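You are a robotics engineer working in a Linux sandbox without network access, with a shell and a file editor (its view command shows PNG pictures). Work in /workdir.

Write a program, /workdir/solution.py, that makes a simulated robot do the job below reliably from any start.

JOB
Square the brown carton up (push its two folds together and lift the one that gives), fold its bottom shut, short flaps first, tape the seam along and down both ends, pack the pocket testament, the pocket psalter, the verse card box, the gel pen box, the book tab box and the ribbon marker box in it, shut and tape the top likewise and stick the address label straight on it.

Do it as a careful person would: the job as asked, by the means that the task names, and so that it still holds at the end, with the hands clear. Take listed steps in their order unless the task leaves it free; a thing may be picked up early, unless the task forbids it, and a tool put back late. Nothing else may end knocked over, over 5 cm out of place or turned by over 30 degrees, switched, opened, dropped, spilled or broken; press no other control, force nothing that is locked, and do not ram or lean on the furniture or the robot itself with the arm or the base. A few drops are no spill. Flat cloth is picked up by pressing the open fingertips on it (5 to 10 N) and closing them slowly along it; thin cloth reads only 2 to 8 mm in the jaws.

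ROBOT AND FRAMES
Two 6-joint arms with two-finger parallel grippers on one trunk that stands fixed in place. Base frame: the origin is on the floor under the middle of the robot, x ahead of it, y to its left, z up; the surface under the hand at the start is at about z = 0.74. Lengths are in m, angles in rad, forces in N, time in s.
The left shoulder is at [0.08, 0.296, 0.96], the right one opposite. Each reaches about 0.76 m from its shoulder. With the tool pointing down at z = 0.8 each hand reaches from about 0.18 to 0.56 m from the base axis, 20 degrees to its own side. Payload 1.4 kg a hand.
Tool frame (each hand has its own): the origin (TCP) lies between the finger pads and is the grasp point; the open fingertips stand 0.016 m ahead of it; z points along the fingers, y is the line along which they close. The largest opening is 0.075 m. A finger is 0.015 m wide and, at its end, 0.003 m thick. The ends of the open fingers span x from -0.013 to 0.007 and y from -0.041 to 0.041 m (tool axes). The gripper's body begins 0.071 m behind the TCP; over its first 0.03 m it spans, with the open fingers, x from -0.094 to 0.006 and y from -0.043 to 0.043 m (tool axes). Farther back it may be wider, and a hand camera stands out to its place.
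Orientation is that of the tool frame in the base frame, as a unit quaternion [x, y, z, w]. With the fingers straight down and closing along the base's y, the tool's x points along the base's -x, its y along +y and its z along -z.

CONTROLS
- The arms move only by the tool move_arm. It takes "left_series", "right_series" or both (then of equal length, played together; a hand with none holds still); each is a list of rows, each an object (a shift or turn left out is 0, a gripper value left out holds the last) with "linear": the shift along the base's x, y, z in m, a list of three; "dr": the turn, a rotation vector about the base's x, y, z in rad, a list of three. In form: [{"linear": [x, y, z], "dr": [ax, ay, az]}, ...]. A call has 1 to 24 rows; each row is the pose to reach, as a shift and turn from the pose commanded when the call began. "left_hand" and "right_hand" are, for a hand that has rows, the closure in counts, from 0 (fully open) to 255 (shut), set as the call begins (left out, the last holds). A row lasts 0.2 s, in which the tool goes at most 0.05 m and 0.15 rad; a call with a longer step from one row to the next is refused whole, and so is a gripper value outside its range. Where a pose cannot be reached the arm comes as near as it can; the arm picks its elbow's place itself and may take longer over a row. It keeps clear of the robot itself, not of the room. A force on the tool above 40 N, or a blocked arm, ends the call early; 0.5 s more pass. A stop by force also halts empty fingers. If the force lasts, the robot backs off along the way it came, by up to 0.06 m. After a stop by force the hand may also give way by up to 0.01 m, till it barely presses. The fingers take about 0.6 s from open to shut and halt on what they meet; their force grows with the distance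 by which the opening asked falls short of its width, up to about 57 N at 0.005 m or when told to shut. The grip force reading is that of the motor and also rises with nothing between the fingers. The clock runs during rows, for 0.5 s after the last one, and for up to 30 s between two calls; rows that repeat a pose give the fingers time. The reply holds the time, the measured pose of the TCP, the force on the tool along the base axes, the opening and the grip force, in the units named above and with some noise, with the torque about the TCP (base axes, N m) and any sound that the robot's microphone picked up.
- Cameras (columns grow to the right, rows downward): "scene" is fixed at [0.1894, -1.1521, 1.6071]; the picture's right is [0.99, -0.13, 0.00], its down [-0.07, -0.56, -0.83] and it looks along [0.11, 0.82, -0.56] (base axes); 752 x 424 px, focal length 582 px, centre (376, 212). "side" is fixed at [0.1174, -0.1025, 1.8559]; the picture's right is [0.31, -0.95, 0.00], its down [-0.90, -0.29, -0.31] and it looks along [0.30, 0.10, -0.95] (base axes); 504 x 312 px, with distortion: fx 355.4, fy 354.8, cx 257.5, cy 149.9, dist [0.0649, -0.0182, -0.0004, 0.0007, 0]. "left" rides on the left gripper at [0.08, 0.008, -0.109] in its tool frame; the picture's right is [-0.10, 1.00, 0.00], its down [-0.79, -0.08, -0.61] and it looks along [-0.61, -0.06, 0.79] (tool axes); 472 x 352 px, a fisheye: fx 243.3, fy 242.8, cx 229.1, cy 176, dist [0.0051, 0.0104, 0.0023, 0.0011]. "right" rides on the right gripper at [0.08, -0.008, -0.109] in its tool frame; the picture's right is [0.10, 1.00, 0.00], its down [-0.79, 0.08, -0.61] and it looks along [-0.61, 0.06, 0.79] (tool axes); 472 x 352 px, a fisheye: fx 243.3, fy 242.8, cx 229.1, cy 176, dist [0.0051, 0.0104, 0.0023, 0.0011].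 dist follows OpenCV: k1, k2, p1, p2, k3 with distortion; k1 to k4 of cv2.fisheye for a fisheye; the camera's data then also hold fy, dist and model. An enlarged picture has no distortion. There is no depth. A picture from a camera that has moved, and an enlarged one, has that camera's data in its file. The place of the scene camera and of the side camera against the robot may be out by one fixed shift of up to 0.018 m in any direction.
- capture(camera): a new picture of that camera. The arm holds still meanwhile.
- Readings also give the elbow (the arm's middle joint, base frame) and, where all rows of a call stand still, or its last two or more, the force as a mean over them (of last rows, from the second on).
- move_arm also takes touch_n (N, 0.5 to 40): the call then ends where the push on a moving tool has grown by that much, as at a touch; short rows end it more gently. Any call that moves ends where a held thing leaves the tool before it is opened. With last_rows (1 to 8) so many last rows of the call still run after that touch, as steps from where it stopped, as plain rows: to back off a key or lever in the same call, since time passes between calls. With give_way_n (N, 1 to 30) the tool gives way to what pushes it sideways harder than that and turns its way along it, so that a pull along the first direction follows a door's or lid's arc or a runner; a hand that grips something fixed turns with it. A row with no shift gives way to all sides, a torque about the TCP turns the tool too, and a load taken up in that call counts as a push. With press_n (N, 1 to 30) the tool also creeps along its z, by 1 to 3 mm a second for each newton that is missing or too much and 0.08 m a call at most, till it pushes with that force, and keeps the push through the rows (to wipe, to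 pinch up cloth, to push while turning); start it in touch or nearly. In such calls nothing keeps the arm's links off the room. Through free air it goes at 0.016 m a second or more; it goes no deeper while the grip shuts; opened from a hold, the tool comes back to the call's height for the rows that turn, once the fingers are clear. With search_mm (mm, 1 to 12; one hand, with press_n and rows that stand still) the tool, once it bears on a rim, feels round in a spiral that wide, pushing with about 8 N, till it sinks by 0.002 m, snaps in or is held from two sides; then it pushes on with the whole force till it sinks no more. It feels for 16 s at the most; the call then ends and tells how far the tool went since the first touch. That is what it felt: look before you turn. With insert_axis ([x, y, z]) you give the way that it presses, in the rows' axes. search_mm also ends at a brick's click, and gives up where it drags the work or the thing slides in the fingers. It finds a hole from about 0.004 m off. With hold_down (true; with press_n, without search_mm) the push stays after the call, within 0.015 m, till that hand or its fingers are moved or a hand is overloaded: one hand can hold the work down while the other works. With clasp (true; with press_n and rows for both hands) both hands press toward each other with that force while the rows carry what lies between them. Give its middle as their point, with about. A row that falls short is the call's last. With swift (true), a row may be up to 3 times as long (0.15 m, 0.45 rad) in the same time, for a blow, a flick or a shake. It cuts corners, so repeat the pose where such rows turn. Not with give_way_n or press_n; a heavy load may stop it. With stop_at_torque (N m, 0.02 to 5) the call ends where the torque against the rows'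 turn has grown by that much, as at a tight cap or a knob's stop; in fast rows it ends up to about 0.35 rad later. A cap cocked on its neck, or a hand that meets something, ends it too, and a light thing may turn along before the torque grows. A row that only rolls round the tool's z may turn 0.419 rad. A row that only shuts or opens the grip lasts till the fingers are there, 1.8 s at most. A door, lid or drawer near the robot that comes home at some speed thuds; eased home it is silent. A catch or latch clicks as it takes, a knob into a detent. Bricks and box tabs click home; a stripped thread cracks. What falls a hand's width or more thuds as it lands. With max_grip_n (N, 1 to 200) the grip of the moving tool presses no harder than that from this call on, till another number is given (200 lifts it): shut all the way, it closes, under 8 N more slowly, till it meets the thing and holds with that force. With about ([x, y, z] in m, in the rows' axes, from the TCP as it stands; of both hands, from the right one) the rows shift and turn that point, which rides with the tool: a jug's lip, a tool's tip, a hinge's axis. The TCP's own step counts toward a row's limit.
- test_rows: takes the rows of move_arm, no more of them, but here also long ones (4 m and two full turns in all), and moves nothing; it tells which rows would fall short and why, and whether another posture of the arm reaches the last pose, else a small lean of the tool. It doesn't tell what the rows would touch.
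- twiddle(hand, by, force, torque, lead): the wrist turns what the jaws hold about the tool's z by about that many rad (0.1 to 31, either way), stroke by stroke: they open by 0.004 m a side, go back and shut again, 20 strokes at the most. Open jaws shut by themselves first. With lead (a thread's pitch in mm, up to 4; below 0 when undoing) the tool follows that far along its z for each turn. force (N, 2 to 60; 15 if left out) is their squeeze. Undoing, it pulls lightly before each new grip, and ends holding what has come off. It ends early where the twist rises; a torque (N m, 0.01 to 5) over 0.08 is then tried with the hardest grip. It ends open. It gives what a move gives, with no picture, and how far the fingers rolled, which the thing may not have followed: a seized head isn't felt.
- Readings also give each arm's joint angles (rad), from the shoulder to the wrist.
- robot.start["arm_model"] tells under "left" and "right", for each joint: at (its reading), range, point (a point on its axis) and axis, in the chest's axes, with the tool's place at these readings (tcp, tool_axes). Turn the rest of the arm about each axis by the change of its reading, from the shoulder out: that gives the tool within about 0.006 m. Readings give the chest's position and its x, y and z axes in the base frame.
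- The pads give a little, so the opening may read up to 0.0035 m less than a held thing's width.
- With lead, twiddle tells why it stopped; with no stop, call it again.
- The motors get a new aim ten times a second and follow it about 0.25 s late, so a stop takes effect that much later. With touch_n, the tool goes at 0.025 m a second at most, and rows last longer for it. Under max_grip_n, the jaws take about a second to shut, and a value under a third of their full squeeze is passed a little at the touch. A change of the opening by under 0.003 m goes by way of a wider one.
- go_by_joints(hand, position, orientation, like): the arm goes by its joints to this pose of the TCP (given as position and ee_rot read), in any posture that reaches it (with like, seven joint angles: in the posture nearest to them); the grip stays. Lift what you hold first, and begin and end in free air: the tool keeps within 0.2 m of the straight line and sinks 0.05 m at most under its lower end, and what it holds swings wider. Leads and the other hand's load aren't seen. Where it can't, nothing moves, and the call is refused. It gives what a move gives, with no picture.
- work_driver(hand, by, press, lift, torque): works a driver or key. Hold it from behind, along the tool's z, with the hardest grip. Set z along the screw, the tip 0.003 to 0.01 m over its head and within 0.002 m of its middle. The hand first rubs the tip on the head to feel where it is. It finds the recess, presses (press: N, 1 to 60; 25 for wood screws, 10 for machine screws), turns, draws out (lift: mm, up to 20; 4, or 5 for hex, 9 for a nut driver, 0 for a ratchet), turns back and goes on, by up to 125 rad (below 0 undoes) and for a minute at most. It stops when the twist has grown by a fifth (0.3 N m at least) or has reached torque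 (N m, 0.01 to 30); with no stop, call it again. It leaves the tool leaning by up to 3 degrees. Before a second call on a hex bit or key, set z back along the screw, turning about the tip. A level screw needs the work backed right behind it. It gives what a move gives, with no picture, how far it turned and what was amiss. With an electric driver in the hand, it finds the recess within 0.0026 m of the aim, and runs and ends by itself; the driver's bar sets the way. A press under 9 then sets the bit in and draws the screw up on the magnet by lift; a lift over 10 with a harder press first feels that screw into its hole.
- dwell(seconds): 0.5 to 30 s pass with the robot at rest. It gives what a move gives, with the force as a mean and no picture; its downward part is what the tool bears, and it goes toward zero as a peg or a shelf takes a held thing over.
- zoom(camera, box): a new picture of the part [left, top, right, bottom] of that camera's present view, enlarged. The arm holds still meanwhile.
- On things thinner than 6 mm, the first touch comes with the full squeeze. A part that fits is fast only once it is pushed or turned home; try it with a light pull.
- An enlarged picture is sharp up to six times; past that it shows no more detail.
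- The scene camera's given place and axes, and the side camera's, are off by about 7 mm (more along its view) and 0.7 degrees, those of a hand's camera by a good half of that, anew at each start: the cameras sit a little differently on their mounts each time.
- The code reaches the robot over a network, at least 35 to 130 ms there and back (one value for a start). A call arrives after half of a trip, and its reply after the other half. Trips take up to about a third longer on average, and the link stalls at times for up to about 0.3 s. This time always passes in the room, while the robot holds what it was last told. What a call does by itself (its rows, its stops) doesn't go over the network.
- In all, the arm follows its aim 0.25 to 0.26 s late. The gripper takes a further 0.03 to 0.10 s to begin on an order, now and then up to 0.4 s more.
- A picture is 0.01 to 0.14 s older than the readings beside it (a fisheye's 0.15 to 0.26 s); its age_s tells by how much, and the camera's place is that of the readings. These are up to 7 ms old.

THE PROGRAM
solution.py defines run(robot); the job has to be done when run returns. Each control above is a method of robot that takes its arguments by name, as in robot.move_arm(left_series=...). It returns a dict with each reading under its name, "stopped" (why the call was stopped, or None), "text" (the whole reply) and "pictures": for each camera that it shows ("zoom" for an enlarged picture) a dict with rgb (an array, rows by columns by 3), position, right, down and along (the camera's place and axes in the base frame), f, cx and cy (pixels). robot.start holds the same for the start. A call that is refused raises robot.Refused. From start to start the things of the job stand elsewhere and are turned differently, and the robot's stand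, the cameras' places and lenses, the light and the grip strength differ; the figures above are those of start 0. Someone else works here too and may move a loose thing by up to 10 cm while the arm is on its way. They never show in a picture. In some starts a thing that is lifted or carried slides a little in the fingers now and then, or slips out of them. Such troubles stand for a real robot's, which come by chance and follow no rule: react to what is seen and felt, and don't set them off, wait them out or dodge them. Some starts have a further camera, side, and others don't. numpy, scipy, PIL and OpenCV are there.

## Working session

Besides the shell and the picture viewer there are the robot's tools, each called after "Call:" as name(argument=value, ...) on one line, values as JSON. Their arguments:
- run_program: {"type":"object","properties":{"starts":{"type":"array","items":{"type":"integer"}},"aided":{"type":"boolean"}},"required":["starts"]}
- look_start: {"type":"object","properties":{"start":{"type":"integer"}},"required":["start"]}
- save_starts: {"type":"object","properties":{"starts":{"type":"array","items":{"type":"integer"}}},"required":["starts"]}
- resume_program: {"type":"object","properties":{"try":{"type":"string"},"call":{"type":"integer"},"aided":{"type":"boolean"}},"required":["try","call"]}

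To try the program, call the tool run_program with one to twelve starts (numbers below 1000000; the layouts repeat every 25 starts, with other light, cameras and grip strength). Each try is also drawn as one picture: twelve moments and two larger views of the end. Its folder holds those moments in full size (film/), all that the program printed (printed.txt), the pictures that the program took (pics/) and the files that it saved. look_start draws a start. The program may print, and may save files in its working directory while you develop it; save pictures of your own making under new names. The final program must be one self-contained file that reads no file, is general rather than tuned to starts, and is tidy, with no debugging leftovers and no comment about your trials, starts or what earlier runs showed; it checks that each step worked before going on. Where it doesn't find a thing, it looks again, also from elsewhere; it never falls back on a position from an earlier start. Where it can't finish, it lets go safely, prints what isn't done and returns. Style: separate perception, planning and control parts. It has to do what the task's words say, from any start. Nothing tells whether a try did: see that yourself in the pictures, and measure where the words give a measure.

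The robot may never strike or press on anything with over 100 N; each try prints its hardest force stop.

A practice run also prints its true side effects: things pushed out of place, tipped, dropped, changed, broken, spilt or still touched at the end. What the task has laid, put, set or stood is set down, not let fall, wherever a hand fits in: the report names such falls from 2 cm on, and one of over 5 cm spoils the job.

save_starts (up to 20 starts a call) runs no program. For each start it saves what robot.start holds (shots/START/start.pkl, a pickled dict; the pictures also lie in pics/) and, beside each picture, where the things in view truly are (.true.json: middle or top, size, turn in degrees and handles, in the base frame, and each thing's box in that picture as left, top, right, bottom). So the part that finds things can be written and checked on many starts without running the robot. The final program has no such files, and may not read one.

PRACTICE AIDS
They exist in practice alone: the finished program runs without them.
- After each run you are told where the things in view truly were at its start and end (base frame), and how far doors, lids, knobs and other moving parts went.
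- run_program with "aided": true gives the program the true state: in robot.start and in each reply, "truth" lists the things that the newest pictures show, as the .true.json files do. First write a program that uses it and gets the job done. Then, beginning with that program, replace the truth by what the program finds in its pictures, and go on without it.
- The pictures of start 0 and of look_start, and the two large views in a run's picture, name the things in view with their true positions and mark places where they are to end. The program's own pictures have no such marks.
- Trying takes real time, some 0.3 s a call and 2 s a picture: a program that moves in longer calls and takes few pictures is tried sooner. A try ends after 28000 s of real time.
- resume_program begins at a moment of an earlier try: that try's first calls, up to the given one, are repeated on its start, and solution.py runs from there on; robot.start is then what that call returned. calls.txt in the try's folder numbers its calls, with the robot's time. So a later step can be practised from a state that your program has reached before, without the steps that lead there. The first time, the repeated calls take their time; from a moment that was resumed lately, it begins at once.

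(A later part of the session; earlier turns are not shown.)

```bash
cd /workdir; cat src/00_head.py src/10_geometry.py src/20_arm.py src/30_things.py
```

```text
"""Set up, pack, tape and label a shipping carton with two arms.

The file has five parts: models (geometry, arms, things), perception, planning,
control, and the job, which strings the steps together and checks each of them.
Poses are 4 x 4 matrices in the base frame; a stack of them is a path. Lengths
are in metres and forces in newtons; angles are in degrees, except joint angles.
"""
from collections import namedtuple
from dataclasses import dataclass, field, replace

import cv2
import numpy as np
from scipy.optimize import least_squares
from scipy.spatial.transform import Rotation

HANDS = ("left", "right")
SIDE = {"left": 1.0, "right": -1.0}
TABLE = 0.74


class Setback(Exception):
    """A step did not have its effect, or cannot be carried out."""
# ======================================================================================
# Models: geometry
# ======================================================================================

def vec(x=0.0, y=0.0, z=0.0):
    return np.stack(np.broadcast_arrays(x, y, z), -1).astype(float)


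def norm(v):
    return np.linalg.norm(v, axis=-1)


def unit(v):
    return v / (norm(v)[..., None] + 1e-12)


def identity(shape):
    T = np.empty(shape + (4, 4))
    T[...] = np.eye(4)
    return T


def shift(v):
    T = identity(np.shape(v)[:-1])
    T[..., :3, 3] = v
    return T


def at(x=0.0, y=0.0, z=0.0):
    return shift(vec(x, y, z))


def turn(axis, degrees):
    T = identity(np.shape(degrees))
    i, j = (axis + 1) % 3, (axis + 2) % 3
    T[..., i, i] = T[..., j, j] = cos(degrees)
    T[..., j, i] = sin(degrees)
    T[..., i, j] = -sin(degrees)
    return T


def Rx(degrees):
    return turn(0, degrees)


def Ry(degrees):
    return turn(1, degrees)


def Rz(degrees):
    return turn(2, degrees)


def sin(degrees):
    return np.sin(np.radians(degrees))


def cos(degrees):
    return np.cos(np.radians(degrees))


def twist(x):
    """The pose with shift x[:3] and rotation vector x[3:]."""
    x = np.array(x, float)
    T = shift(x[..., :3])
    T[..., :3, :3] = Rotation.from_rotvec(x[..., 3:]).as_matrix()
    return T


def inverse(T):
    U = identity(T.shape[:-2])
    U[..., :3, :3] = np.swapaxes(T[..., :3, :3], -1, -2)
    U[..., :3, 3] = -rotate(U, origin(T))
    return U


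def origin(T):
    return T[..., :3, 3]


def rotate(T, v):
    return (T[..., :3, :3] @ np.asarray(v, float)[..., None])[..., 0]


def place(T, points):
    """Points (n x 3) given in the frame T, in the frame that T is given in."""
    return np.asarray(points, float) @ np.swapaxes(T[..., :3, :3], -1, -2) + T[..., None, :3, 3]


def difference(A, B):
    """The shift and the rotation vector, in base axes, that lead from A to B."""
    R = B[..., :3, :3] @ np.swapaxes(A[..., :3, :3], -1, -2)
    return origin(B) - origin(A), Rotation.from_matrix(R).as_rotvec()


def blend(A, B, share):
    move, spin = difference(A, B)
    share = np.asarray(share, float)[..., None]
    T = shift(origin(A) + share * move)
    T[..., :3, :3] = Rotation.from_rotvec(share * spin).as_matrix() @ A[..., :3, :3]
    return T


def heading(T):
    return np.degrees(np.arctan2(T[..., 1, 0], T[..., 0, 0]))


def on_table(x, y, yaw=0.0):
    return at(x, y, TABLE) @ Rz(yaw)


def path(*poses):
    """Poses and paths joined into one path."""
    return np.concatenate([np.reshape(T, (-1, 4, 4)) for T in poses])


def subdivide(paths, step, spin):
    """Paths of equal length, cut alike into steps of at most step (m) and spin (rad)."""
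    steps = [difference(P[:-1], P[1:]) for P in paths.values()]
    need = np.max([np.maximum(norm(m) / step, norm(s) / spin) for m, s in steps], axis=0)
    counts = np.maximum(np.ceil(need), 1).astype(int)
    leg = np.repeat(np.arange(len(counts)), counts)
    share = np.concatenate([np.arange(1, n + 1) / n for n in counts])
    return {name: path(P[0], blend(P[leg], P[leg + 1], share)) for name, P in paths.items()}
# ======================================================================================
# Models: the arms
# ======================================================================================

DOWN = Ry(180)                      # fingers straight down, camera toward the robot
FROM_TIP = at(z=-0.015)             # the TCP as seen from the fingertips
FULL_OPENING = 0.075

JOINT_LOW = np.array([-2.583, -1.536, -1.536, -1.536, -1.536, -2.059])
JOINT_HIGH = np.array([2.583, 2.059, 1.483, 1.536, 1.536, 2.059])
JOINT_STIFFNESS = np.array([280, 280, 280, 13.5, 13.5, 12.0])          # N m / rad
JOINT_FLEX = np.radians([0, 0.1, 0.1, 0.5, 0.7, 0])                    # unread, per N m
JOINT_PLAY = np.radians([0, 0.25, 0.1, 0.1, 0.1, 0])
LINK_MASSES = ((1, (0, 0, 0.13), 1.4), (2, (0.12, 0, 0.05), 1.0), (3, (0.05, 0, 0.02), 0.45),
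               (4, (0.03, 0, 0), 0.4), (5, (0.08, 0, 0), 0.6))
LINK_OFFSETS = (at(0.02), at(z=0.264), at(0.245, 0, 0.06), at(0.074))
FLANGE = at(0.1663, 0, -0.044) @ Ry(90)


def arm_spheres():
    """Balls that cover an arm: link, centre, radius and the finger (-1, 0, 1) they ride on."""
    rods = [(0, (0, 0, -0.04), (0.01, 0, 0), 0.052, 2, 0),
            (1, (0, 0, 0.05), (0, 0, 0.264), 0.042, 5, 0),
            (2, (0.05, 0, 0.06), (0.245, 0, 0.06), 0.038, 6, 0),
            (3, (0.03, 0, 0.04), (0.03, 0, 0.04), 0.034, 1, 0),
            (3, (0.074, 0, 0.055), (0.074, 0, 0), 0.035, 3, 0),
            (6, (-0.044, 0, -0.14), (-0.044, 0, -0.1), 0.031, 3, 0),
            (6, (-0.083, -0.035, -0.08), (-0.083, 0.035, -0.08), 0.012, 4, 0),
            (6, (-0.005, -0.035, -0.08), (-0.005, 0.035, -0.08), 0.012, 4, 0),
            (6, (0.01, 0, -0.125), (0.06, 0, -0.125), 0.008, 4, 0),
            (6, (0.088, 0, -0.119), (0.088, 0, -0.119), 0.02, 1, 0)]
    for s in (-1, 1):
        rods += [(6, (0, s * 0.002, 0.011), (-0.002, s * 0.008, -0.022), 0.004, 4, s),
                 (6, (-0.004, s * 0.009, -0.036), (-0.004, s * 0.017, -0.06), 0.008, 3, s),
                 (6, (-0.02, s * 0.003, -0.006), (-0.078, s * 0.016, -0.062), 0.006, 5, s)]
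    balls = [(link, centre, radius, finger) for link, a, b, radius, count, finger in rods
             for centre in np.linspace(a, b, count)]
    return [np.array(column) for column in zip(*balls)]


BALL_LINK, BALL_CENTRE, BALL_RADIUS, BALL_FINGER = arm_spheres()
MOVING_BALLS = np.flatnonzero(BALL_LINK > 0)
BODY_BALLS = np.flatnonzero((BALL_LINK > 0) & ((BALL_FINGER == 0) | (BALL_CENTRE[:, 2] < -0.03)))
LIMB_BALLS = np.flatnonzero(BALL_LINK <= 2)[:-1]
TOOL_BALLS = np.flatnonzero(BALL_LINK == 6)[3:]


class Arm:
    """One arm's kinematics, with the errors by which it differs from its readings.

    errors: six joint offsets, the twist of the arm's foot and the twist of its camera.
    """

    ERROR_SPREAD = np.r_[np.radians([1, 1, 1, 3, 3, 3]), [0.012] * 3, np.radians([0.6, 0.6, 0.01]),
                         [0.004] * 3, np.radians([0.4] * 3)]

    def __init__(self, hand, errors=np.zeros(18)):
        self.hand = hand
        self.errors = errors
        self.foot = at(0.06, 0.3 * SIDE[hand], 0.96)
        self.misplacement = self.foot @ twist(errors[6:12]) @ inverse(self.foot)
        self.camera_twist = twist(errors[12:])

    def frames(self, q):
        """The nominal frames of the six links and of the tool."""
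        a = np.degrees(np.moveaxis(q, -1, 0))
        frames = [self.foot @ Rz(a[0])]
        for offset, joint in zip(LINK_OFFSETS, (Ry(a[1]), Ry(a[2]), Ry(a[3]), Rz(-a[4]))):
            frames.append(frames[-1] @ offset @ joint)
        frames.append(frames[-1] @ Rx(a[5]))
        return frames + [frames[-1] @ FLANGE]

    def solve(self, T):
        """Nominal joint angles for a tool pose, and the reach that is left (negative: too far)."""
        wrist = inverse(self.foot) @ T @ inverse(FLANGE)
        x, y, z = np.moveaxis(origin(wrist), -1, 0)
        q1 = np.arctan2(y, x)
        M = Rz(-np.degrees(q1)) @ wrist
        q5 = -np.arcsin(np.clip(M[..., 1, 0], -1, 1))
        pitch = np.arctan2(-M[..., 2, 0], M[..., 0, 0])
        q6 = np.arctan2(-M[..., 1, 2], M[..., 1, 1])
        out, up = np.hypot(x, y) - 0.02 - 0.074 * np.cos(pitch), z + 0.074 * np.sin(pitch)
        upper, fore, span = 0.264, np.hypot(0.245, 0.06), np.hypot(out, up)
        bend = np.arccos(np.clip((span ** 2 - upper ** 2 - fore ** 2) / (2 * upper * fore), -1, 1))
        q2 = np.arctan2(out, up) - np.arctan2(fore * np.sin(bend), upper + fore * np.cos(bend))
        q3 = bend - np.arctan2(0.245, 0.06)
        q4 = (pitch - q2 - q3 + np.pi) % (2 * np.pi) - np.pi
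        return np.stack([q1, q2, q3, q4, q5, q6], -1), upper + fore - span

    @staticmethod
    def torques(frames, link, point, force):
        """The joint torques of a force (base axes) at a point of a link."""
        spot = origin(frames[link]) + rotate(frames[link], point)
        torque = np.zeros(spot.shape[:-1] + (6,))
        for joint, (axis, sign) in enumerate(((2, 1), (1, 1), (1, 1), (1, 1), (2, -1), (0, 1))):
            if joint <= link:
                moment = np.cross(spot - origin(frames[joint]), force)
                torque[..., joint] = sign * (frames[joint][..., :3, axis] * moment).sum(-1)
        return torque

    def sag(self, q):
        """How far the arm's weight bends the joints beyond their readings."""
        frames = self.frames(q)
        load = sum(self.torques(frames, link, centre, (0, 0, -9.81 * mass))
                   for link, centre, mass in LINK_MASSES)
        return JOINT_FLEX * load + JOINT_PLAY * np.tanh(load / 0.05)

    def tool(self, q, sag=None):
        """Where the tool truly is when the joints read q."""
        sag = self.sag(q) if sag is None else sag
        return self.misplacement @ self.frames(q + self.errors[:6] + sag)[-1]

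    def posture(self, T):
        """The joint readings, sag aside, of a true tool pose, and their room (rad) to a limit."""
        q, slack = self.solve(inverse(self.misplacement) @ T)
        q = q - self.errors[:6]
        room = np.minimum(q - JOINT_LOW, JOINT_HIGH - q).min(-1)
        return q, np.minimum(room, 8 * slack)

    def true(self, reading):
        return self.tool(self.solve(reading)[0])

    def reading(self, T):
        """The pose to command so that the tool truly gets to T, within the joints' ranges."""
        q = self.posture(T)[0]
        q = np.clip(q - self.sag(q), JOINT_LOW + 0.01, JOINT_HIGH - 0.01)
        q[..., 2] = np.maximum(q[..., 2], -1.15)
        return self.frames(q)[-1]

    def pressing(self, T, force, point=(0, 0, 0.015)):
        """The pose to aim at so that the soft arm, held up at T, exerts the force there."""
        q = self.solve(inverse(self.misplacement) @ T)[0]
        frames = self.frames(q)
        bent = self.frames(q + self.torques(frames, 6, point, force) / JOINT_STIFFNESS)
        return T @ inverse(frames[-1]) @ bent[-1]

    def balls(self, q, opening, true=True):
        """The centres of the covering balls, truly or as the robot's own checks see them."""
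        frames = np.stack(self.frames(q + self.errors[:6] if true else q), -3)
        frames = (self.misplacement @ frames if true else frames)[..., BALL_LINK, :, :]
        return origin(frames) + rotate(frames, BALL_CENTRE + vec(y=BALL_FINGER * opening / 2))
# ======================================================================================
# Models: the things of the job
# ======================================================================================

# A convex part of a thing; its form is "box", "drum" (round about z) or "sheet" (thin in z).
Solid = namedtuple("Solid", "pose half colour form", defaults=(None, "box"))

UNIT_BOX = np.array([(x, y, z) for z in (-1, 1) for x in (-1, 1) for y in (-1, 1)], float)
UNIT_DRUM = np.array([(cos(a), sin(a), z) for z in (-1, 1) for a in range(0, 360, 12)])


def corners_of(solid):
    return place(solid.pose, solid.half * (UNIT_DRUM if solid.form == "drum" else UNIT_BOX))


BOARD = 0.0033
HALF_LENGTH, HALF_WIDTH = 0.1117, 0.0767        # to the middle of the walls' board
LONG_HINGE, SHORT_HINGE = 0.051, 0.0475         # flap hinges, from half the carton's height
FLAP = 0.075
FLAT = 2.3                                      # the wall angle of the carton as it comes

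# Length, width, height and colour of what is to be packed.
ITEMS = {"pocket testament": (0.088, 0.056, 0.024, "maroon"),
         "pocket psalter": (0.084, 0.054, 0.018, "blue"),
         "verse card box": (0.088, 0.052, 0.024, "green"),
         "gel pen box": (0.145, 0.044, 0.022, "orange"),
         "book tab box": (0.070, 0.040, 0.020, "pink"),
         "ribbon marker box": (0.100, 0.036, 0.020, "purple")}


@dataclass(frozen=True)
class Carton:
    """The carton's state.

    ground: the frame on the table under the middle of its lowest wall or end, y along its length.
    tumbles: quarter turns about y from lying with its bottom toward the robot.
    wall: the angle of the short walls, 90 when squared.
    bottom, top: the angles of the flaps on the front, left, back and right walls, 90 when shut.
    """

    ground: np.ndarray
    tumbles: int = 0
    wall: float = FLAT
    bottom: tuple = (0, 0, 0, 0)
    top: tuple = (0, 0, 0, 0)

    @property
    def middle(self):
        """The level frame in the middle of the squared carton."""
        lying = HALF_WIDTH + BOARD / 2
        heights = (lying, LONG_HINGE + FLAP, lying, LONG_HINGE + BOARD / 2 + 0.0005)
        return self.ground @ at(z=heights[self.tumbles])

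    @property
    def mouth(self):
        """The level frame on the middle of the upper end's seam."""
        return self.middle @ at(z=LONG_HINGE + BOARD / 2)

    def with_upper_flaps(self, near, far, left, right):
        if self.tumbles == 1:
            return replace(self, bottom=(near, left, far, right))
        return replace(self, top=(far, left, near, right))

    def solids(self):
        body = self.middle @ Ry(90 * self.tumbles)
        rise = 2 * HALF_WIDTH * vec(0, -cos(self.wall), sin(self.wall))
        rise[2] += BOARD * max(0.0, cos(self.wall)) ** 8
        right, left = vec(0, -HALF_LENGTH, -HALF_WIDTH), vec(0, HALF_LENGTH, -HALF_WIDTH)
        corners = [right, left, left + rise, right + rise, right]
        parts = []
        for i in range(4):
            run = corners[i + 1] - corners[i]
            slope = np.degrees(np.arctan2(run[2], run[1]))
            wall = body @ shift(corners[i] + run / 2) @ Rx(slope)
            hinge, half = (LONG_HINGE, SHORT_HINGE)[i % 2], norm(run) / 2 - BOARD / 2
            parts.append(Solid(wall, vec(hinge, half, BOARD / 2), "card", "sheet"))
            for end, angle in ((-1, self.bottom[i]), (1, self.top[i])):
                flap = wall @ at(end * hinge) @ Ry(-end * angle) @ at(end * FLAP / 2)
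                parts.append(Solid(flap, vec(FLAP / 2, half - 0.003, BOARD / 2), "card", "sheet"))
        return parts


def item_solids(name, ground):
    """An item lying on the frame ground, its length along x."""
    *size, colour = ITEMS[name]
    return [Solid(ground @ at(z=size[2] / 2), np.array(size) / 2, colour)]


# The gun's frame lies in the middle of its roller: x from the handle toward the roller, z along
# the roller (up as it lies on the table). It lays tape while it travels toward its -y.
ROLLER = 0.012
GUN_HALF_WIDTH = 0.029
GUN_HANDLE_Y = 0.0335
GUN_HANDLE_THICKNESS = 0.022
GUN_WEIGHT, GUN_BALANCE = 4.5, (-0.125, 0.05, 0)


def gun_solids(gun):
    return [Solid(gun @ at(-0.233, GUN_HANDLE_Y), vec(0.062, 0.011, 0.015), "red"),
            Solid(gun @ at(-0.1055, 0.0605), vec(0.053, 0.053, 0.024), "tape", "drum"),
            Solid(gun, vec(ROLLER, ROLLER, 0.024), "tape", "drum"),
            Solid(gun @ at(-0.058, -0.002) @ Rz(-10), vec(0.057, 0.001, 0.024), "tape")]


LABEL_HEIGHT = 0.075                # of the feeder's top over the table


def label_solids(label):
    """The label, its length along x."""
    return [Solid(label, vec(0.05, 0.031, 0.0002), "white", "sheet")]


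def feeder_solids(label):
    return [Solid(label @ at(0.04, 0, -LABEL_HEIGHT / 2), vec(0.06, 0.047, LABEL_HEIGHT / 2))]


def fixed_solids(flat):
    """The table, the robot's own stand, and a slanted keep-out zone behind the flat carton."""
    x, y, _ = origin(flat.ground @ at(y=-HALF_WIDTH))
    return [Solid(at(0.6, 0, TABLE - 0.1), vec(1.0, 1.5, 0.1)),
            Solid(at(-0.05, 0, 0.86), vec(0.17, 0.42, 0.035)),
            Solid(at(-0.07, 0, 1.3), vec(0.04, 0.04, 0.45)),
            Solid(on_table(x + 0.165, y) @ Ry(25) @ at(0.1, 0, 0.15), vec(0.1, 0.17, 0.15))]


@dataclass
class World:
    """All that the program believes about the robot and the table."""

    arms: dict = field(default_factory=lambda: {hand: Arm(hand) for hand in HANDS})
    aim: dict = field(default_factory=dict)         # hand -> commanded pose, as the robot reads
    opening: dict = field(default_factory=lambda: dict.fromkeys(HANDS, FULL_OPENING))
    load: dict = field(default_factory=dict)        # hand -> held solids, in the tool frame
    fixed: list = field(default_factory=list)
    items: dict = field(default_factory=dict)       # name -> ground frame, while on the table
    carton: Carton = None
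    gun: np.ndarray = None                          # while it lies on the table
    feeder: np.ndarray = None                       # the label's frame on its feeder

    def tool(self, hand):
        return self.arms[hand].true(self.aim[hand])

    def obstacles(self):
        groups = {name: item_solids(name, ground) for name, ground in self.items.items()}
        groups["table"], groups["fixed"] = self.fixed[:1], self.fixed[1:]
        for name, state, solids in (("carton", self.carton, Carton.solids),
                                    ("gun", self.gun, gun_solids),
                                    ("feeder", self.feeder, feeder_solids)):
            if state is not None:
                groups[name] = solids(state)
        return groups
```

```bash
cd /workdir; cat src/40_perception.py src/50_planning.py src/52_plan_carton.py
```

```text
def tool_reading(reply, hand):
    T = shift(reply[f"{hand}_position"])
    T[:3, :3] = Rotation.from_quat(reply[f"{hand}_ee_rot"]).as_matrix()
    return T
# ======================================================================================
# Planning: clearances, routes and the tuning of manoeuvres
# ======================================================================================

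@dataclass
class Move:
    """Paths of one or both hands, played together."""

    paths: dict
    step: float = 0.04                                  # the longest shift in one row
    rest: int = 0                                       # rows of standing still at the end
    opening: dict = field(default_factory=dict)         # set as the move begins
    touch: tuple = ()                                   # what fingertips and load may touch
    ignore: tuple = ()                                  # what moves along, or is gone by then


def gaps(centres, radii, solids):
    """The clearance between balls (... x n x 3) and the nearest solid."""
    nearest = np.full(centres.shape[:-1], 1.0)
    for solid in solids:
        local = np.abs((centres - origin(solid.pose)) @ solid.pose[:3, :3])
        if solid.form == "drum":
            local = vec(np.hypot(local[..., 0], local[..., 1]), 0, local[..., 2])
        beyond = local - solid.half
        nearest = np.minimum(nearest, norm(np.maximum(beyond, 0)) + np.minimum(beyond.max(-1), 0))
    return nearest - radii


def ball_gaps(a, a_radii, b, b_radii):
    squares = (a * a).sum(-1)[..., None] + (b * b).sum(-1)[..., None, :]
    distances = np.sqrt(np.maximum(squares - 2 * a @ np.swapaxes(b, -1, -2), 0))
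    return (distances - a_radii[:, None] - b_radii).min((-1, -2))


def filling_balls(solids):
    centres, radii = [np.zeros((0, 3))], []
    for solid in solids:
        radius = max(solid.half.min(), 0.01)
        spans = np.maximum(solid.half - radius, 0) * (0.8 if solid.form == "drum" else 1.0)
        axes = [np.linspace(-span, span, 1 + int(np.ceil(span / radius / 1.5))) for span in spans]
        grid = np.stack(np.meshgrid(*axes), -1).reshape(-1, 3)
        centres.append(place(solid.pose, grid))
        radii += [radius] * len(grid)
    return np.concatenate(centres), np.array(radii)


class Planner:
    """Rates moves by their room: 1 or more is comfortable, under 0 collides or is out of reach."""

    JOINT_ROOM, FREE_ROOM, WORK_ROOM, ARM_ROOM, SELF_ROOM = 0.1, 0.02, 0.008, 0.05, 0.02

    def __init__(self, world):
        self.world = world
        self.obstacles = world.obstacles()
        self.loads = {hand: filling_balls(world.load.get(hand, ())) for hand in HANDS}
        self.tools = {hand: world.tool(hand) for hand in HANDS}
        self.random = np.random.default_rng(0)

    def rooms(self, move, tools, opening):
        """The room of each pose (columns) in each respect (rows)."""
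        near = [s for name, group in self.obstacles.items() for s in group
                if name in move.touch and name not in move.ignore]
        far = [s for name, group in self.obstacles.items() for s in group
               if name not in move.touch + move.ignore]
        rows, true, nominal = [], [], []
        for hand, arm in self.world.arms.items():
            poses = path(move.paths.get(hand, tools[hand]))
            q, joint_room = arm.posture(poses)
            load, load_radii = self.loads[hand]
            balls = np.concatenate([arm.balls(q, opening[hand]), place(poses, load)], 1)
            radii = np.r_[BALL_RADIUS, load_radii]
            true += [balls, radii]
            nominal += [arm.balls(q, opening[hand], true=False), BALL_RADIUS]
            if hand in move.paths:
                held = np.arange(len(BALL_RADIUS), len(radii))
                whole, body, limb, tool = ((balls[:, part], radii[part]) for part in (
                    np.r_[MOVING_BALLS, held], BODY_BALLS, LIMB_BALLS, np.r_[TOOL_BALLS, held]))
                rows += [joint_room / self.JOINT_ROOM,
                         gaps(*whole, far).min(-1) / self.FREE_ROOM,
                         gaps(*body, near).min(-1) / self.WORK_ROOM,
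                         ball_gaps(*limb, *tool) / self.SELF_ROOM]
        return np.array(rows + [np.minimum(ball_gaps(*true), ball_gaps(*nominal)) / self.ARM_ROOM])

    def rate(self, moves):
        """The least room of a manoeuvre, and a cost that sums up what is lacking."""
        tools, opening = dict(self.tools), dict(self.world.opening)
        least = []
        for move in moves.values():
            opening.update(move.opening)
            least += list(self.rooms(move, tools, opening).min(1))
            tools.update({hand: path(poses)[-1] for hand, poses in move.paths.items()})
        return min(least), (np.maximum(1 - np.array(least), 0) ** 2).sum()

    def descend(self, rate, starts, spread, low, high, rounds):
        """Random descent on the cost until the room is comfortable; gives room and argument."""
        room, cost, best = min(((*rate(x), x) for x in starts), key=lambda result: result[1])
        for _ in range(rounds):
            if room >= 0.95:
                break
            chosen = self.random.random(len(best)) < max(0.4, 1.5 / len(best))
            size = 10 ** self.random.uniform(-1.3, 0)
            x = np.clip(best + size * chosen * self.random.normal(0, spread, len(best)), low, high)
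            result = rate(x)
            if result[1] < cost:
                (room, cost), best = result, x
        return room, best

    def tune(self, build, rounds=250, **ranges):
        """The manoeuvre build(**values) with most room; ranges are (preferred, low, high)."""
        preferred, low, high = np.array(list(ranges.values()), float).T

        def rate(x):
            room, cost = self.rate(build(**dict(zip(ranges, x))))
            return room, cost + 0.3 * (((x - preferred) / (high - low)) ** 2).sum()

        room, best = self.descend(rate, [preferred], (high - low) / 2, low, high, rounds)
        values = dict(zip(ranges, best))
        return Plan(room, values, build(**values))

    def route(self, hand, goal, opening):
        """A path through free air from where the hand is to the goal."""
        arm = self.world.arms[hand]
        first, last = arm.posture(path(self.tools[hand], goal))[0]
        opening = {**self.world.opening, hand: max(opening, self.world.opening[hand])}
        ends = self.rooms(Move({hand: path(self.tools[hand], goal)}), self.tools, opening)

        def through(vias):
            corners = np.vstack([first, vias.reshape(2, 6), last])
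            marks = np.r_[0, np.cumsum(np.abs(np.diff(corners, axis=0) * LEVERS).max(1) + 1e-6)]
            along = np.linspace(0, marks[-1], 2 + int(marks[-1] / 0.02))
            q = np.stack([np.interp(along, marks, joint) for joint in corners.T], 1)
            return arm.tool(q, sag=0.0), along

        def rate(vias):
            poses, along = through(vias)
            # Close to the ends no more room is asked for than the ends themselves have.
            asked = np.minimum(ends[:, :1] + 6 * along, ends[:, 1:] + 6 * (along[-1] - along))
            room = self.rooms(Move({hand: poses}), self.tools, opening) + 1 - np.minimum(asked, 1)
            return room.min(), (np.maximum(1 - room, 0) ** 2).sum() + along[-1]

        straight = np.linspace(first, last, 4)[1:3]
        starts = [(straight + lift * RAISE).ravel() for lift in (0, 0.2, 0.4, 0.7)]
        low, high = np.tile(JOINT_LOW + 0.1, 2), np.tile(JOINT_HIGH - 0.1, 2)
        room, vias = self.descend(rate, np.clip(starts, low, high), 0.6, low, high, 500)
        if room < 0.4:
            raise Setback(f"the {hand} hand has no free way")
        return through(vias)[0][1:]


Plan = namedtuple("Plan", "room values moves")
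LEVERS = np.array([0.45, 0.45, 0.35, 0.25, 0.2, 0.15])      # how far a joint's turn moves the hand
RAISE = np.array([0, -1.0, 0, 0, 0, 0])                     # the joint motion that lifts the hand
# ======================================================================================
# Planning: squaring, tumbling and shutting the carton
# ======================================================================================

WORK_PLACE = (0.40, -0.05, 3.0)     # x, y and yaw at which both hands reach the carton best
LEFT_FOLD = 0.114


def wall_corner(angle):
    """Where the right fold is (y, z) when the short walls stand at that angle."""
    return -0.108 - 0.15 * cos(angle), 0.003 + 0.15 * sin(angle)


def brace(ground, pitch, y=LEFT_FOLD, z=0.0):
    """The left hand's shut fingers, set on the table against the left fold."""
    return ground @ at(0, y, z + 0.005 * sin(pitch)) @ Rx(-35) @ Ry(-pitch) @ DOWN @ at(y=0.002) @ FROM_TIP


def prop(ground, y, z, roll, pitch, depth=0.0):
    """The right hand's shut fingers, their flank against the right fold."""
    return ground @ at(0, y, z) @ Rx(roll) @ Ry(-pitch) @ DOWN @ at(0, -0.003 - 0.18 * depth, depth) @ FROM_TIP


def plan_crack(world, forces):
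    """Push the folds together, ever harder, while lifting the right one; then work the creases."""
    ground, (left, right) = world.carton.ground, world.arms.values()
    work = dict(touch=("table",), ignore=("carton",))

    def build(left_pitch, right_pitch):
        def squeeze(lift, force):
            push = rotate(ground, unit(vec(0, 0.37, -lift - 0.005))) * force
            return {"left": left.pressing(brace(ground, left_pitch), -push),
                    "right": right.pressing(prop(ground, -0.256, 0.004 + lift, -5, right_pitch), push)}

        angle = np.r_[15:76:5, 70:29:-10]
        force = np.r_[np.interp(angle[:13], [15, 30, 50], [18, 12, 5]), [1] * 5]
        y, z = wall_corner(angle)
        push = rotate(ground, unit(vec(0, LEFT_FOLD - y, 0.003 - z))) * force[:, None]
        share = (angle - 15) / 75
        arc = prop(ground, y - 0.001, z, -5 - 10 * share, right_pitch + (12 - right_pitch / 2) * share,
                   0.004 - 0.002 * share)
        return {"hover": Move({"left": brace(ground, left_pitch, 0.125, 0.05),
                               "right": prop(ground, -0.275, 0.06, 0, right_pitch)},
                              opening=dict.fromkeys(HANDS, 0.0)),
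                "lower": Move({"left": brace(ground, left_pitch, z=0.012),
                               "right": prop(ground, -0.272, 0.004, 0, right_pitch)}, 0.02, **work),
                "brace": Move({"left": brace(ground, left_pitch, z=-0.001)}, 0.004, 1, **work),
                "meet": Move({"right": prop(ground, -0.253, 0.004, 0, right_pitch)}, 0.005, 1, **work),
                "load": Move(squeeze(0, 6), 0.008, **work),
                **{force: Move(squeeze(0.025, force), 0.008, **work) for force in forces},
                "crease": Move({"left": left.pressing(brace(ground, left_pitch, z=0 * z), -push * (1, 1, 0)),
                                "right": right.pressing(arc, push)}, 0.016, **work),
                "free": Move({"right": shift(rotate(ground, vec(0, -0.015, [0, 0.05]))) @ arc[-1]}, **work)}

    return Planner(world).tune(build, left_pitch=(0, 0, 25), right_pitch=(0, 0, 25))


def plan_raise(world):
    """Straddle the lifted fold and carry it past upright, so that it springs back square."""
    start, (left, right) = world.carton.ground, world.arms.values()
    first = world.carton.wall
    work = dict(touch=("table",), ignore=("carton",))

    def build(slide, left_pitch, right_pitch):
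        end = on_table(start[0, 3], start[1, 3] - slide)

        def fork(ground, angle, roll, lift=0.0, back=0.0):
            y, z = wall_corner(angle)
            return (ground @ at(0, y + 0.043 - back, z + 0.002 + lift) @ Rx(roll) @ Ry(-right_pitch)
                    @ DOWN @ at(-0.004, -0.025) @ FROM_TIP)

        def over(angle, down, sideways=0.0):
            tool = fork(end, angle, np.interp(angle, [100, 135], [25, 10]))
            return {"right": right.pressing(tool, vec(0, sideways, -down))}

        up = np.linspace(first, 100, 24)
        ground = blend(start, end, np.interp(up, [55, 92], [0, 1]))
        lift = np.interp(up, [45, 55, 92, 100], [0, 0.008, 0.008, 0])
        push = rotate(ground, vec(y=np.interp(up, [30, 50, 90], [2, 6, 4])))
        carry = fork(ground, up, 25, 0.005 + lift, np.interp(up, [60, 90], [-0.008, 0]))
        on, back = np.arange(103, 137, 3), np.arange(135, 89, -5)
        return {"hover": Move({"right": fork(start, first, 25, 0.04, 0.01)}, opening={"right": 0.05}, **work),
                "lower": Move({"right": fork(start, first, 25, 0.005, 0.01)}, 0.02, **work),
                "raise": Move({"left": left.pressing(brace(ground, left_pitch, z=lift), -push),
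                               "right": right.pressing(carry, push)}, 0.01, 1, **work),
                "pin": Move(over(101, 13, 2.5), 0.005, 1, **work),
                "clear": Move({"left": at(0, [0.015, 0.05, 0.16], [0.015, 0.1, 0.14])
                               @ brace(end, left_pitch)}, **work),
                "over": Move(over(on, np.interp(on, [100, 135], [13, 10]),
                                  np.interp(on, [100, 120], [2.5, 0])), 0.012, 2, **work),
                "back": Move(over(back, np.interp(back, [90, 135], [1, 5])), 0.015, **work),
                "free": Move({"right": at(0, [-0.02, -0.1], 0.045) @ over(90, 0)["right"]}, 0.015, **work)}

    wanted = float(np.clip(start[1, 3] - WORK_PLACE[1], 0.04, 0.07))
    return Planner(world).tune(build, slide=(wanted, 0.02, 0.09), left_pitch=(0, 0, 25),
                               right_pitch=(10, 5, 25))


def plan_tumble(world, zone):
    """Clasp the carton by its short walls and give it a quarter turn, top away from the robot.

    zone: the least and greatest x, then y, at which it may be set down.
    """
    carton = world.carton
    wall = HALF_LENGTH + BOARD / 2
    work = dict(ignore=("carton",))

    def build(x, y, yaw, height, left_dip, right_dip, left_cone, right_cone, cone_gain):
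        goal = replace(carton, ground=on_table(x, y, yaw), tumbles=carton.tumbles + 1)
        grasps = {"left": (left_dip, left_cone), "right": (right_dip, right_cone)}

        def hands(share, gap=0.0, force=0.0, lift=0.0):
            share = np.asarray(share, float)
            body = at(z=lift) @ blend(carton.middle, goal.middle, share) @ Ry(90 * share)
            paths = {}
            for hand, (dip, cone) in grasps.items():
                s = SIDE[hand]
                tool = (body @ at(0, s * (wall + np.asarray(gap)), height) @ Ry(dip - 90)
                        @ Rx(s * (cone + cone_gain * share - 90)) @ Rz(90 * s) @ DOWN
                        @ at(-0.006) @ FROM_TIP)
                paths[hand] = world.arms[hand].pressing(tool, rotate(body, vec(y=-s * force)))
            return paths

        share = np.linspace(0, 1, 7)
        corners = np.concatenate([corners_of(solid) for solid in carton.solids()])
        swept = place(blend(carton.middle, goal.middle, share) @ Ry(90 * share)
                      @ inverse(carton.middle), corners)
        lift = TABLE + 0.02 - swept[..., 2].min(1)
        return {"hover": Move(hands(0, 0.03, lift=0.02), opening=dict.fromkeys(HANDS, 0.057)),
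                "near": Move(hands(0, 0.012), 0.02, **work),
                "clasp": Move(hands(0, force=6.5), 0.006, 2, **work),
                "turn": Move(hands(share, force=6.5, lift=lift), 0.015, **work),
                "land": Move(hands(1, force=6.5, lift=-0.001), 0.004, 1, **work),
                "free": Move(hands([1, 1], [0.015, 0.03], lift=[0.003, 0.03]), 0.012, **work)}

    x, y = np.clip(WORK_PLACE[:2], zone[::2], zone[1::2])
    standing = carton.tumbles % 2
    return Planner(world).tune(
        build, 400, x=(x, *zone[:2]), y=(y, *zone[2:]), yaw=(WORK_PLACE[2], -3, 8),
        height=(0.005, -0.01, 0.012) if standing else (0.03, 0.01, 0.042),
        left_dip=(38, 10, 65), right_dip=(28, 10, 65), left_cone=(35, 25, 50),
        right_cone=(35, 25, 50), cone_gain=(5, -5, 20))


def plan_flaps(world, left_fold, right_fold):
    """Fold the short flaps in, past level where there is room, then the near and far long flaps."""
    carton = world.carton
    hinges = carton.middle @ at(z=LONG_HINGE)

    def build(left_pitch, right_pitch, near_pitch, far_pitch, far_lean):
        def short(hand, angle, loaded=True, x=-0.025):
            s, angle = SIDE[hand], np.asarray(angle, float)
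            along, out = vec(0, -s * sin(angle), cos(angle)), vec(0, s * cos(angle), sin(angle))
            spot = vec(x, s * HALF_LENGTH, SHORT_HINGE - LONG_HINGE) + 0.052 * along + 0.003 * out
            lean = np.interp(angle, [0, 90, 150], [42, 18, 8])
            pitch = left_pitch if hand == "left" else right_pitch
            tool = hinges @ shift(spot) @ Rx(-s * lean) @ Ry(-pitch) @ DOWN @ FROM_TIP
            force = loaded * np.clip(angle / 8, 0, 3.5)
            return world.arms[hand].pressing(tool, -rotate(hinges, out) * force[..., None])

        def long(hand, angle, force=0.0):
            s, angle = SIDE[hand], np.asarray(angle, float)
            along, out = vec(s * sin(angle), 0, cos(angle)), vec(-s * cos(angle), 0, sin(angle))
            spot = (vec(-s * HALF_WIDTH, s * np.interp(angle, [30, 90], [0.015, 0.055]))
                    + 0.06 * along + (0.002 + 0.006 * cos(angle))[..., None] * out)
            lean, pitch = (50, near_pitch) if hand == "left" else (far_lean, far_pitch)
            tool = hinges @ shift(spot) @ Rx(-s * lean) @ Ry(-pitch) @ DOWN @ FROM_TIP
            force = np.clip(angle / 10, 0, force)
            return world.arms[hand].pressing(tool, -rotate(hinges, out) * force[..., None])

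        def folding(end):
            return np.r_[np.linspace(-5, 90, 9), np.linspace(90, end, 7)[1:]]

        work = dict(ignore=("carton",))
        holding = short("right", 92, x=0.0)
        return {"hover": Move({hand: at(y=0.03 * SIDE[hand]) @ short(hand, 0) for hand in HANDS},
                              opening=dict.fromkeys(HANDS, 0.0)),
                "short": Move({"left": short("left", folding(left_fold)),
                               "right": short("right", folding(right_fold),
                                              x=np.interp(right_fold, [92, 120], [0, -0.025]))},
                              0.012, 18, **work),
                "out": Move({"left": path(short("left", [130, 110, 90], False),
                                          at(0, 0.02, 0.11) @ short("left", 90, False)),
                             "right": path(short("right", np.minimum(right_fold, [130, 110]),
                                                 x=np.interp(right_fold, [92, 120], [0, -0.02])),
                                           holding, holding)}, 0.03, **work),
                "across": Move({"left": at(z=[0.05, 0]) @ long("left", -14)}, **work),
                "lock": Move({"left": long("left", [0, 15, 30, 42], 4)}, 0.008, 1, **work),
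                "near": Move({"left": long("left", [45, 52, 70, 90], 7),
                              "right": at([0.005, 0.02, 0.05, 0.08], -0.01, [0.04, 0.09, 0.115, 0.115])
                              @ holding}, 0.025, **work),
                "beyond": Move({"right": at(z=[0.05, 0]) @ long("right", -14)}, **work),
                "catch": Move({"right": long("right", [0, 15, 30, 42], 4)}, 0.008, 1, **work),
                "far": Move({"right": long("right", [60, 75, 90], 5)}, 0.01, 15, **work),
                "free": Move({hand: path(long(hand, [75, 60, 45, 25]), at(z=0.05) @ long(hand, 20))
                              for hand in HANDS}, 0.015, **work)}

    return Planner(world).tune(build, left_pitch=(12, 8, 22), right_pitch=(12, 8, 16),
                               near_pitch=(25, 10, 35), far_pitch=(5, 0, 15), far_lean=(50, 35, 60))
```

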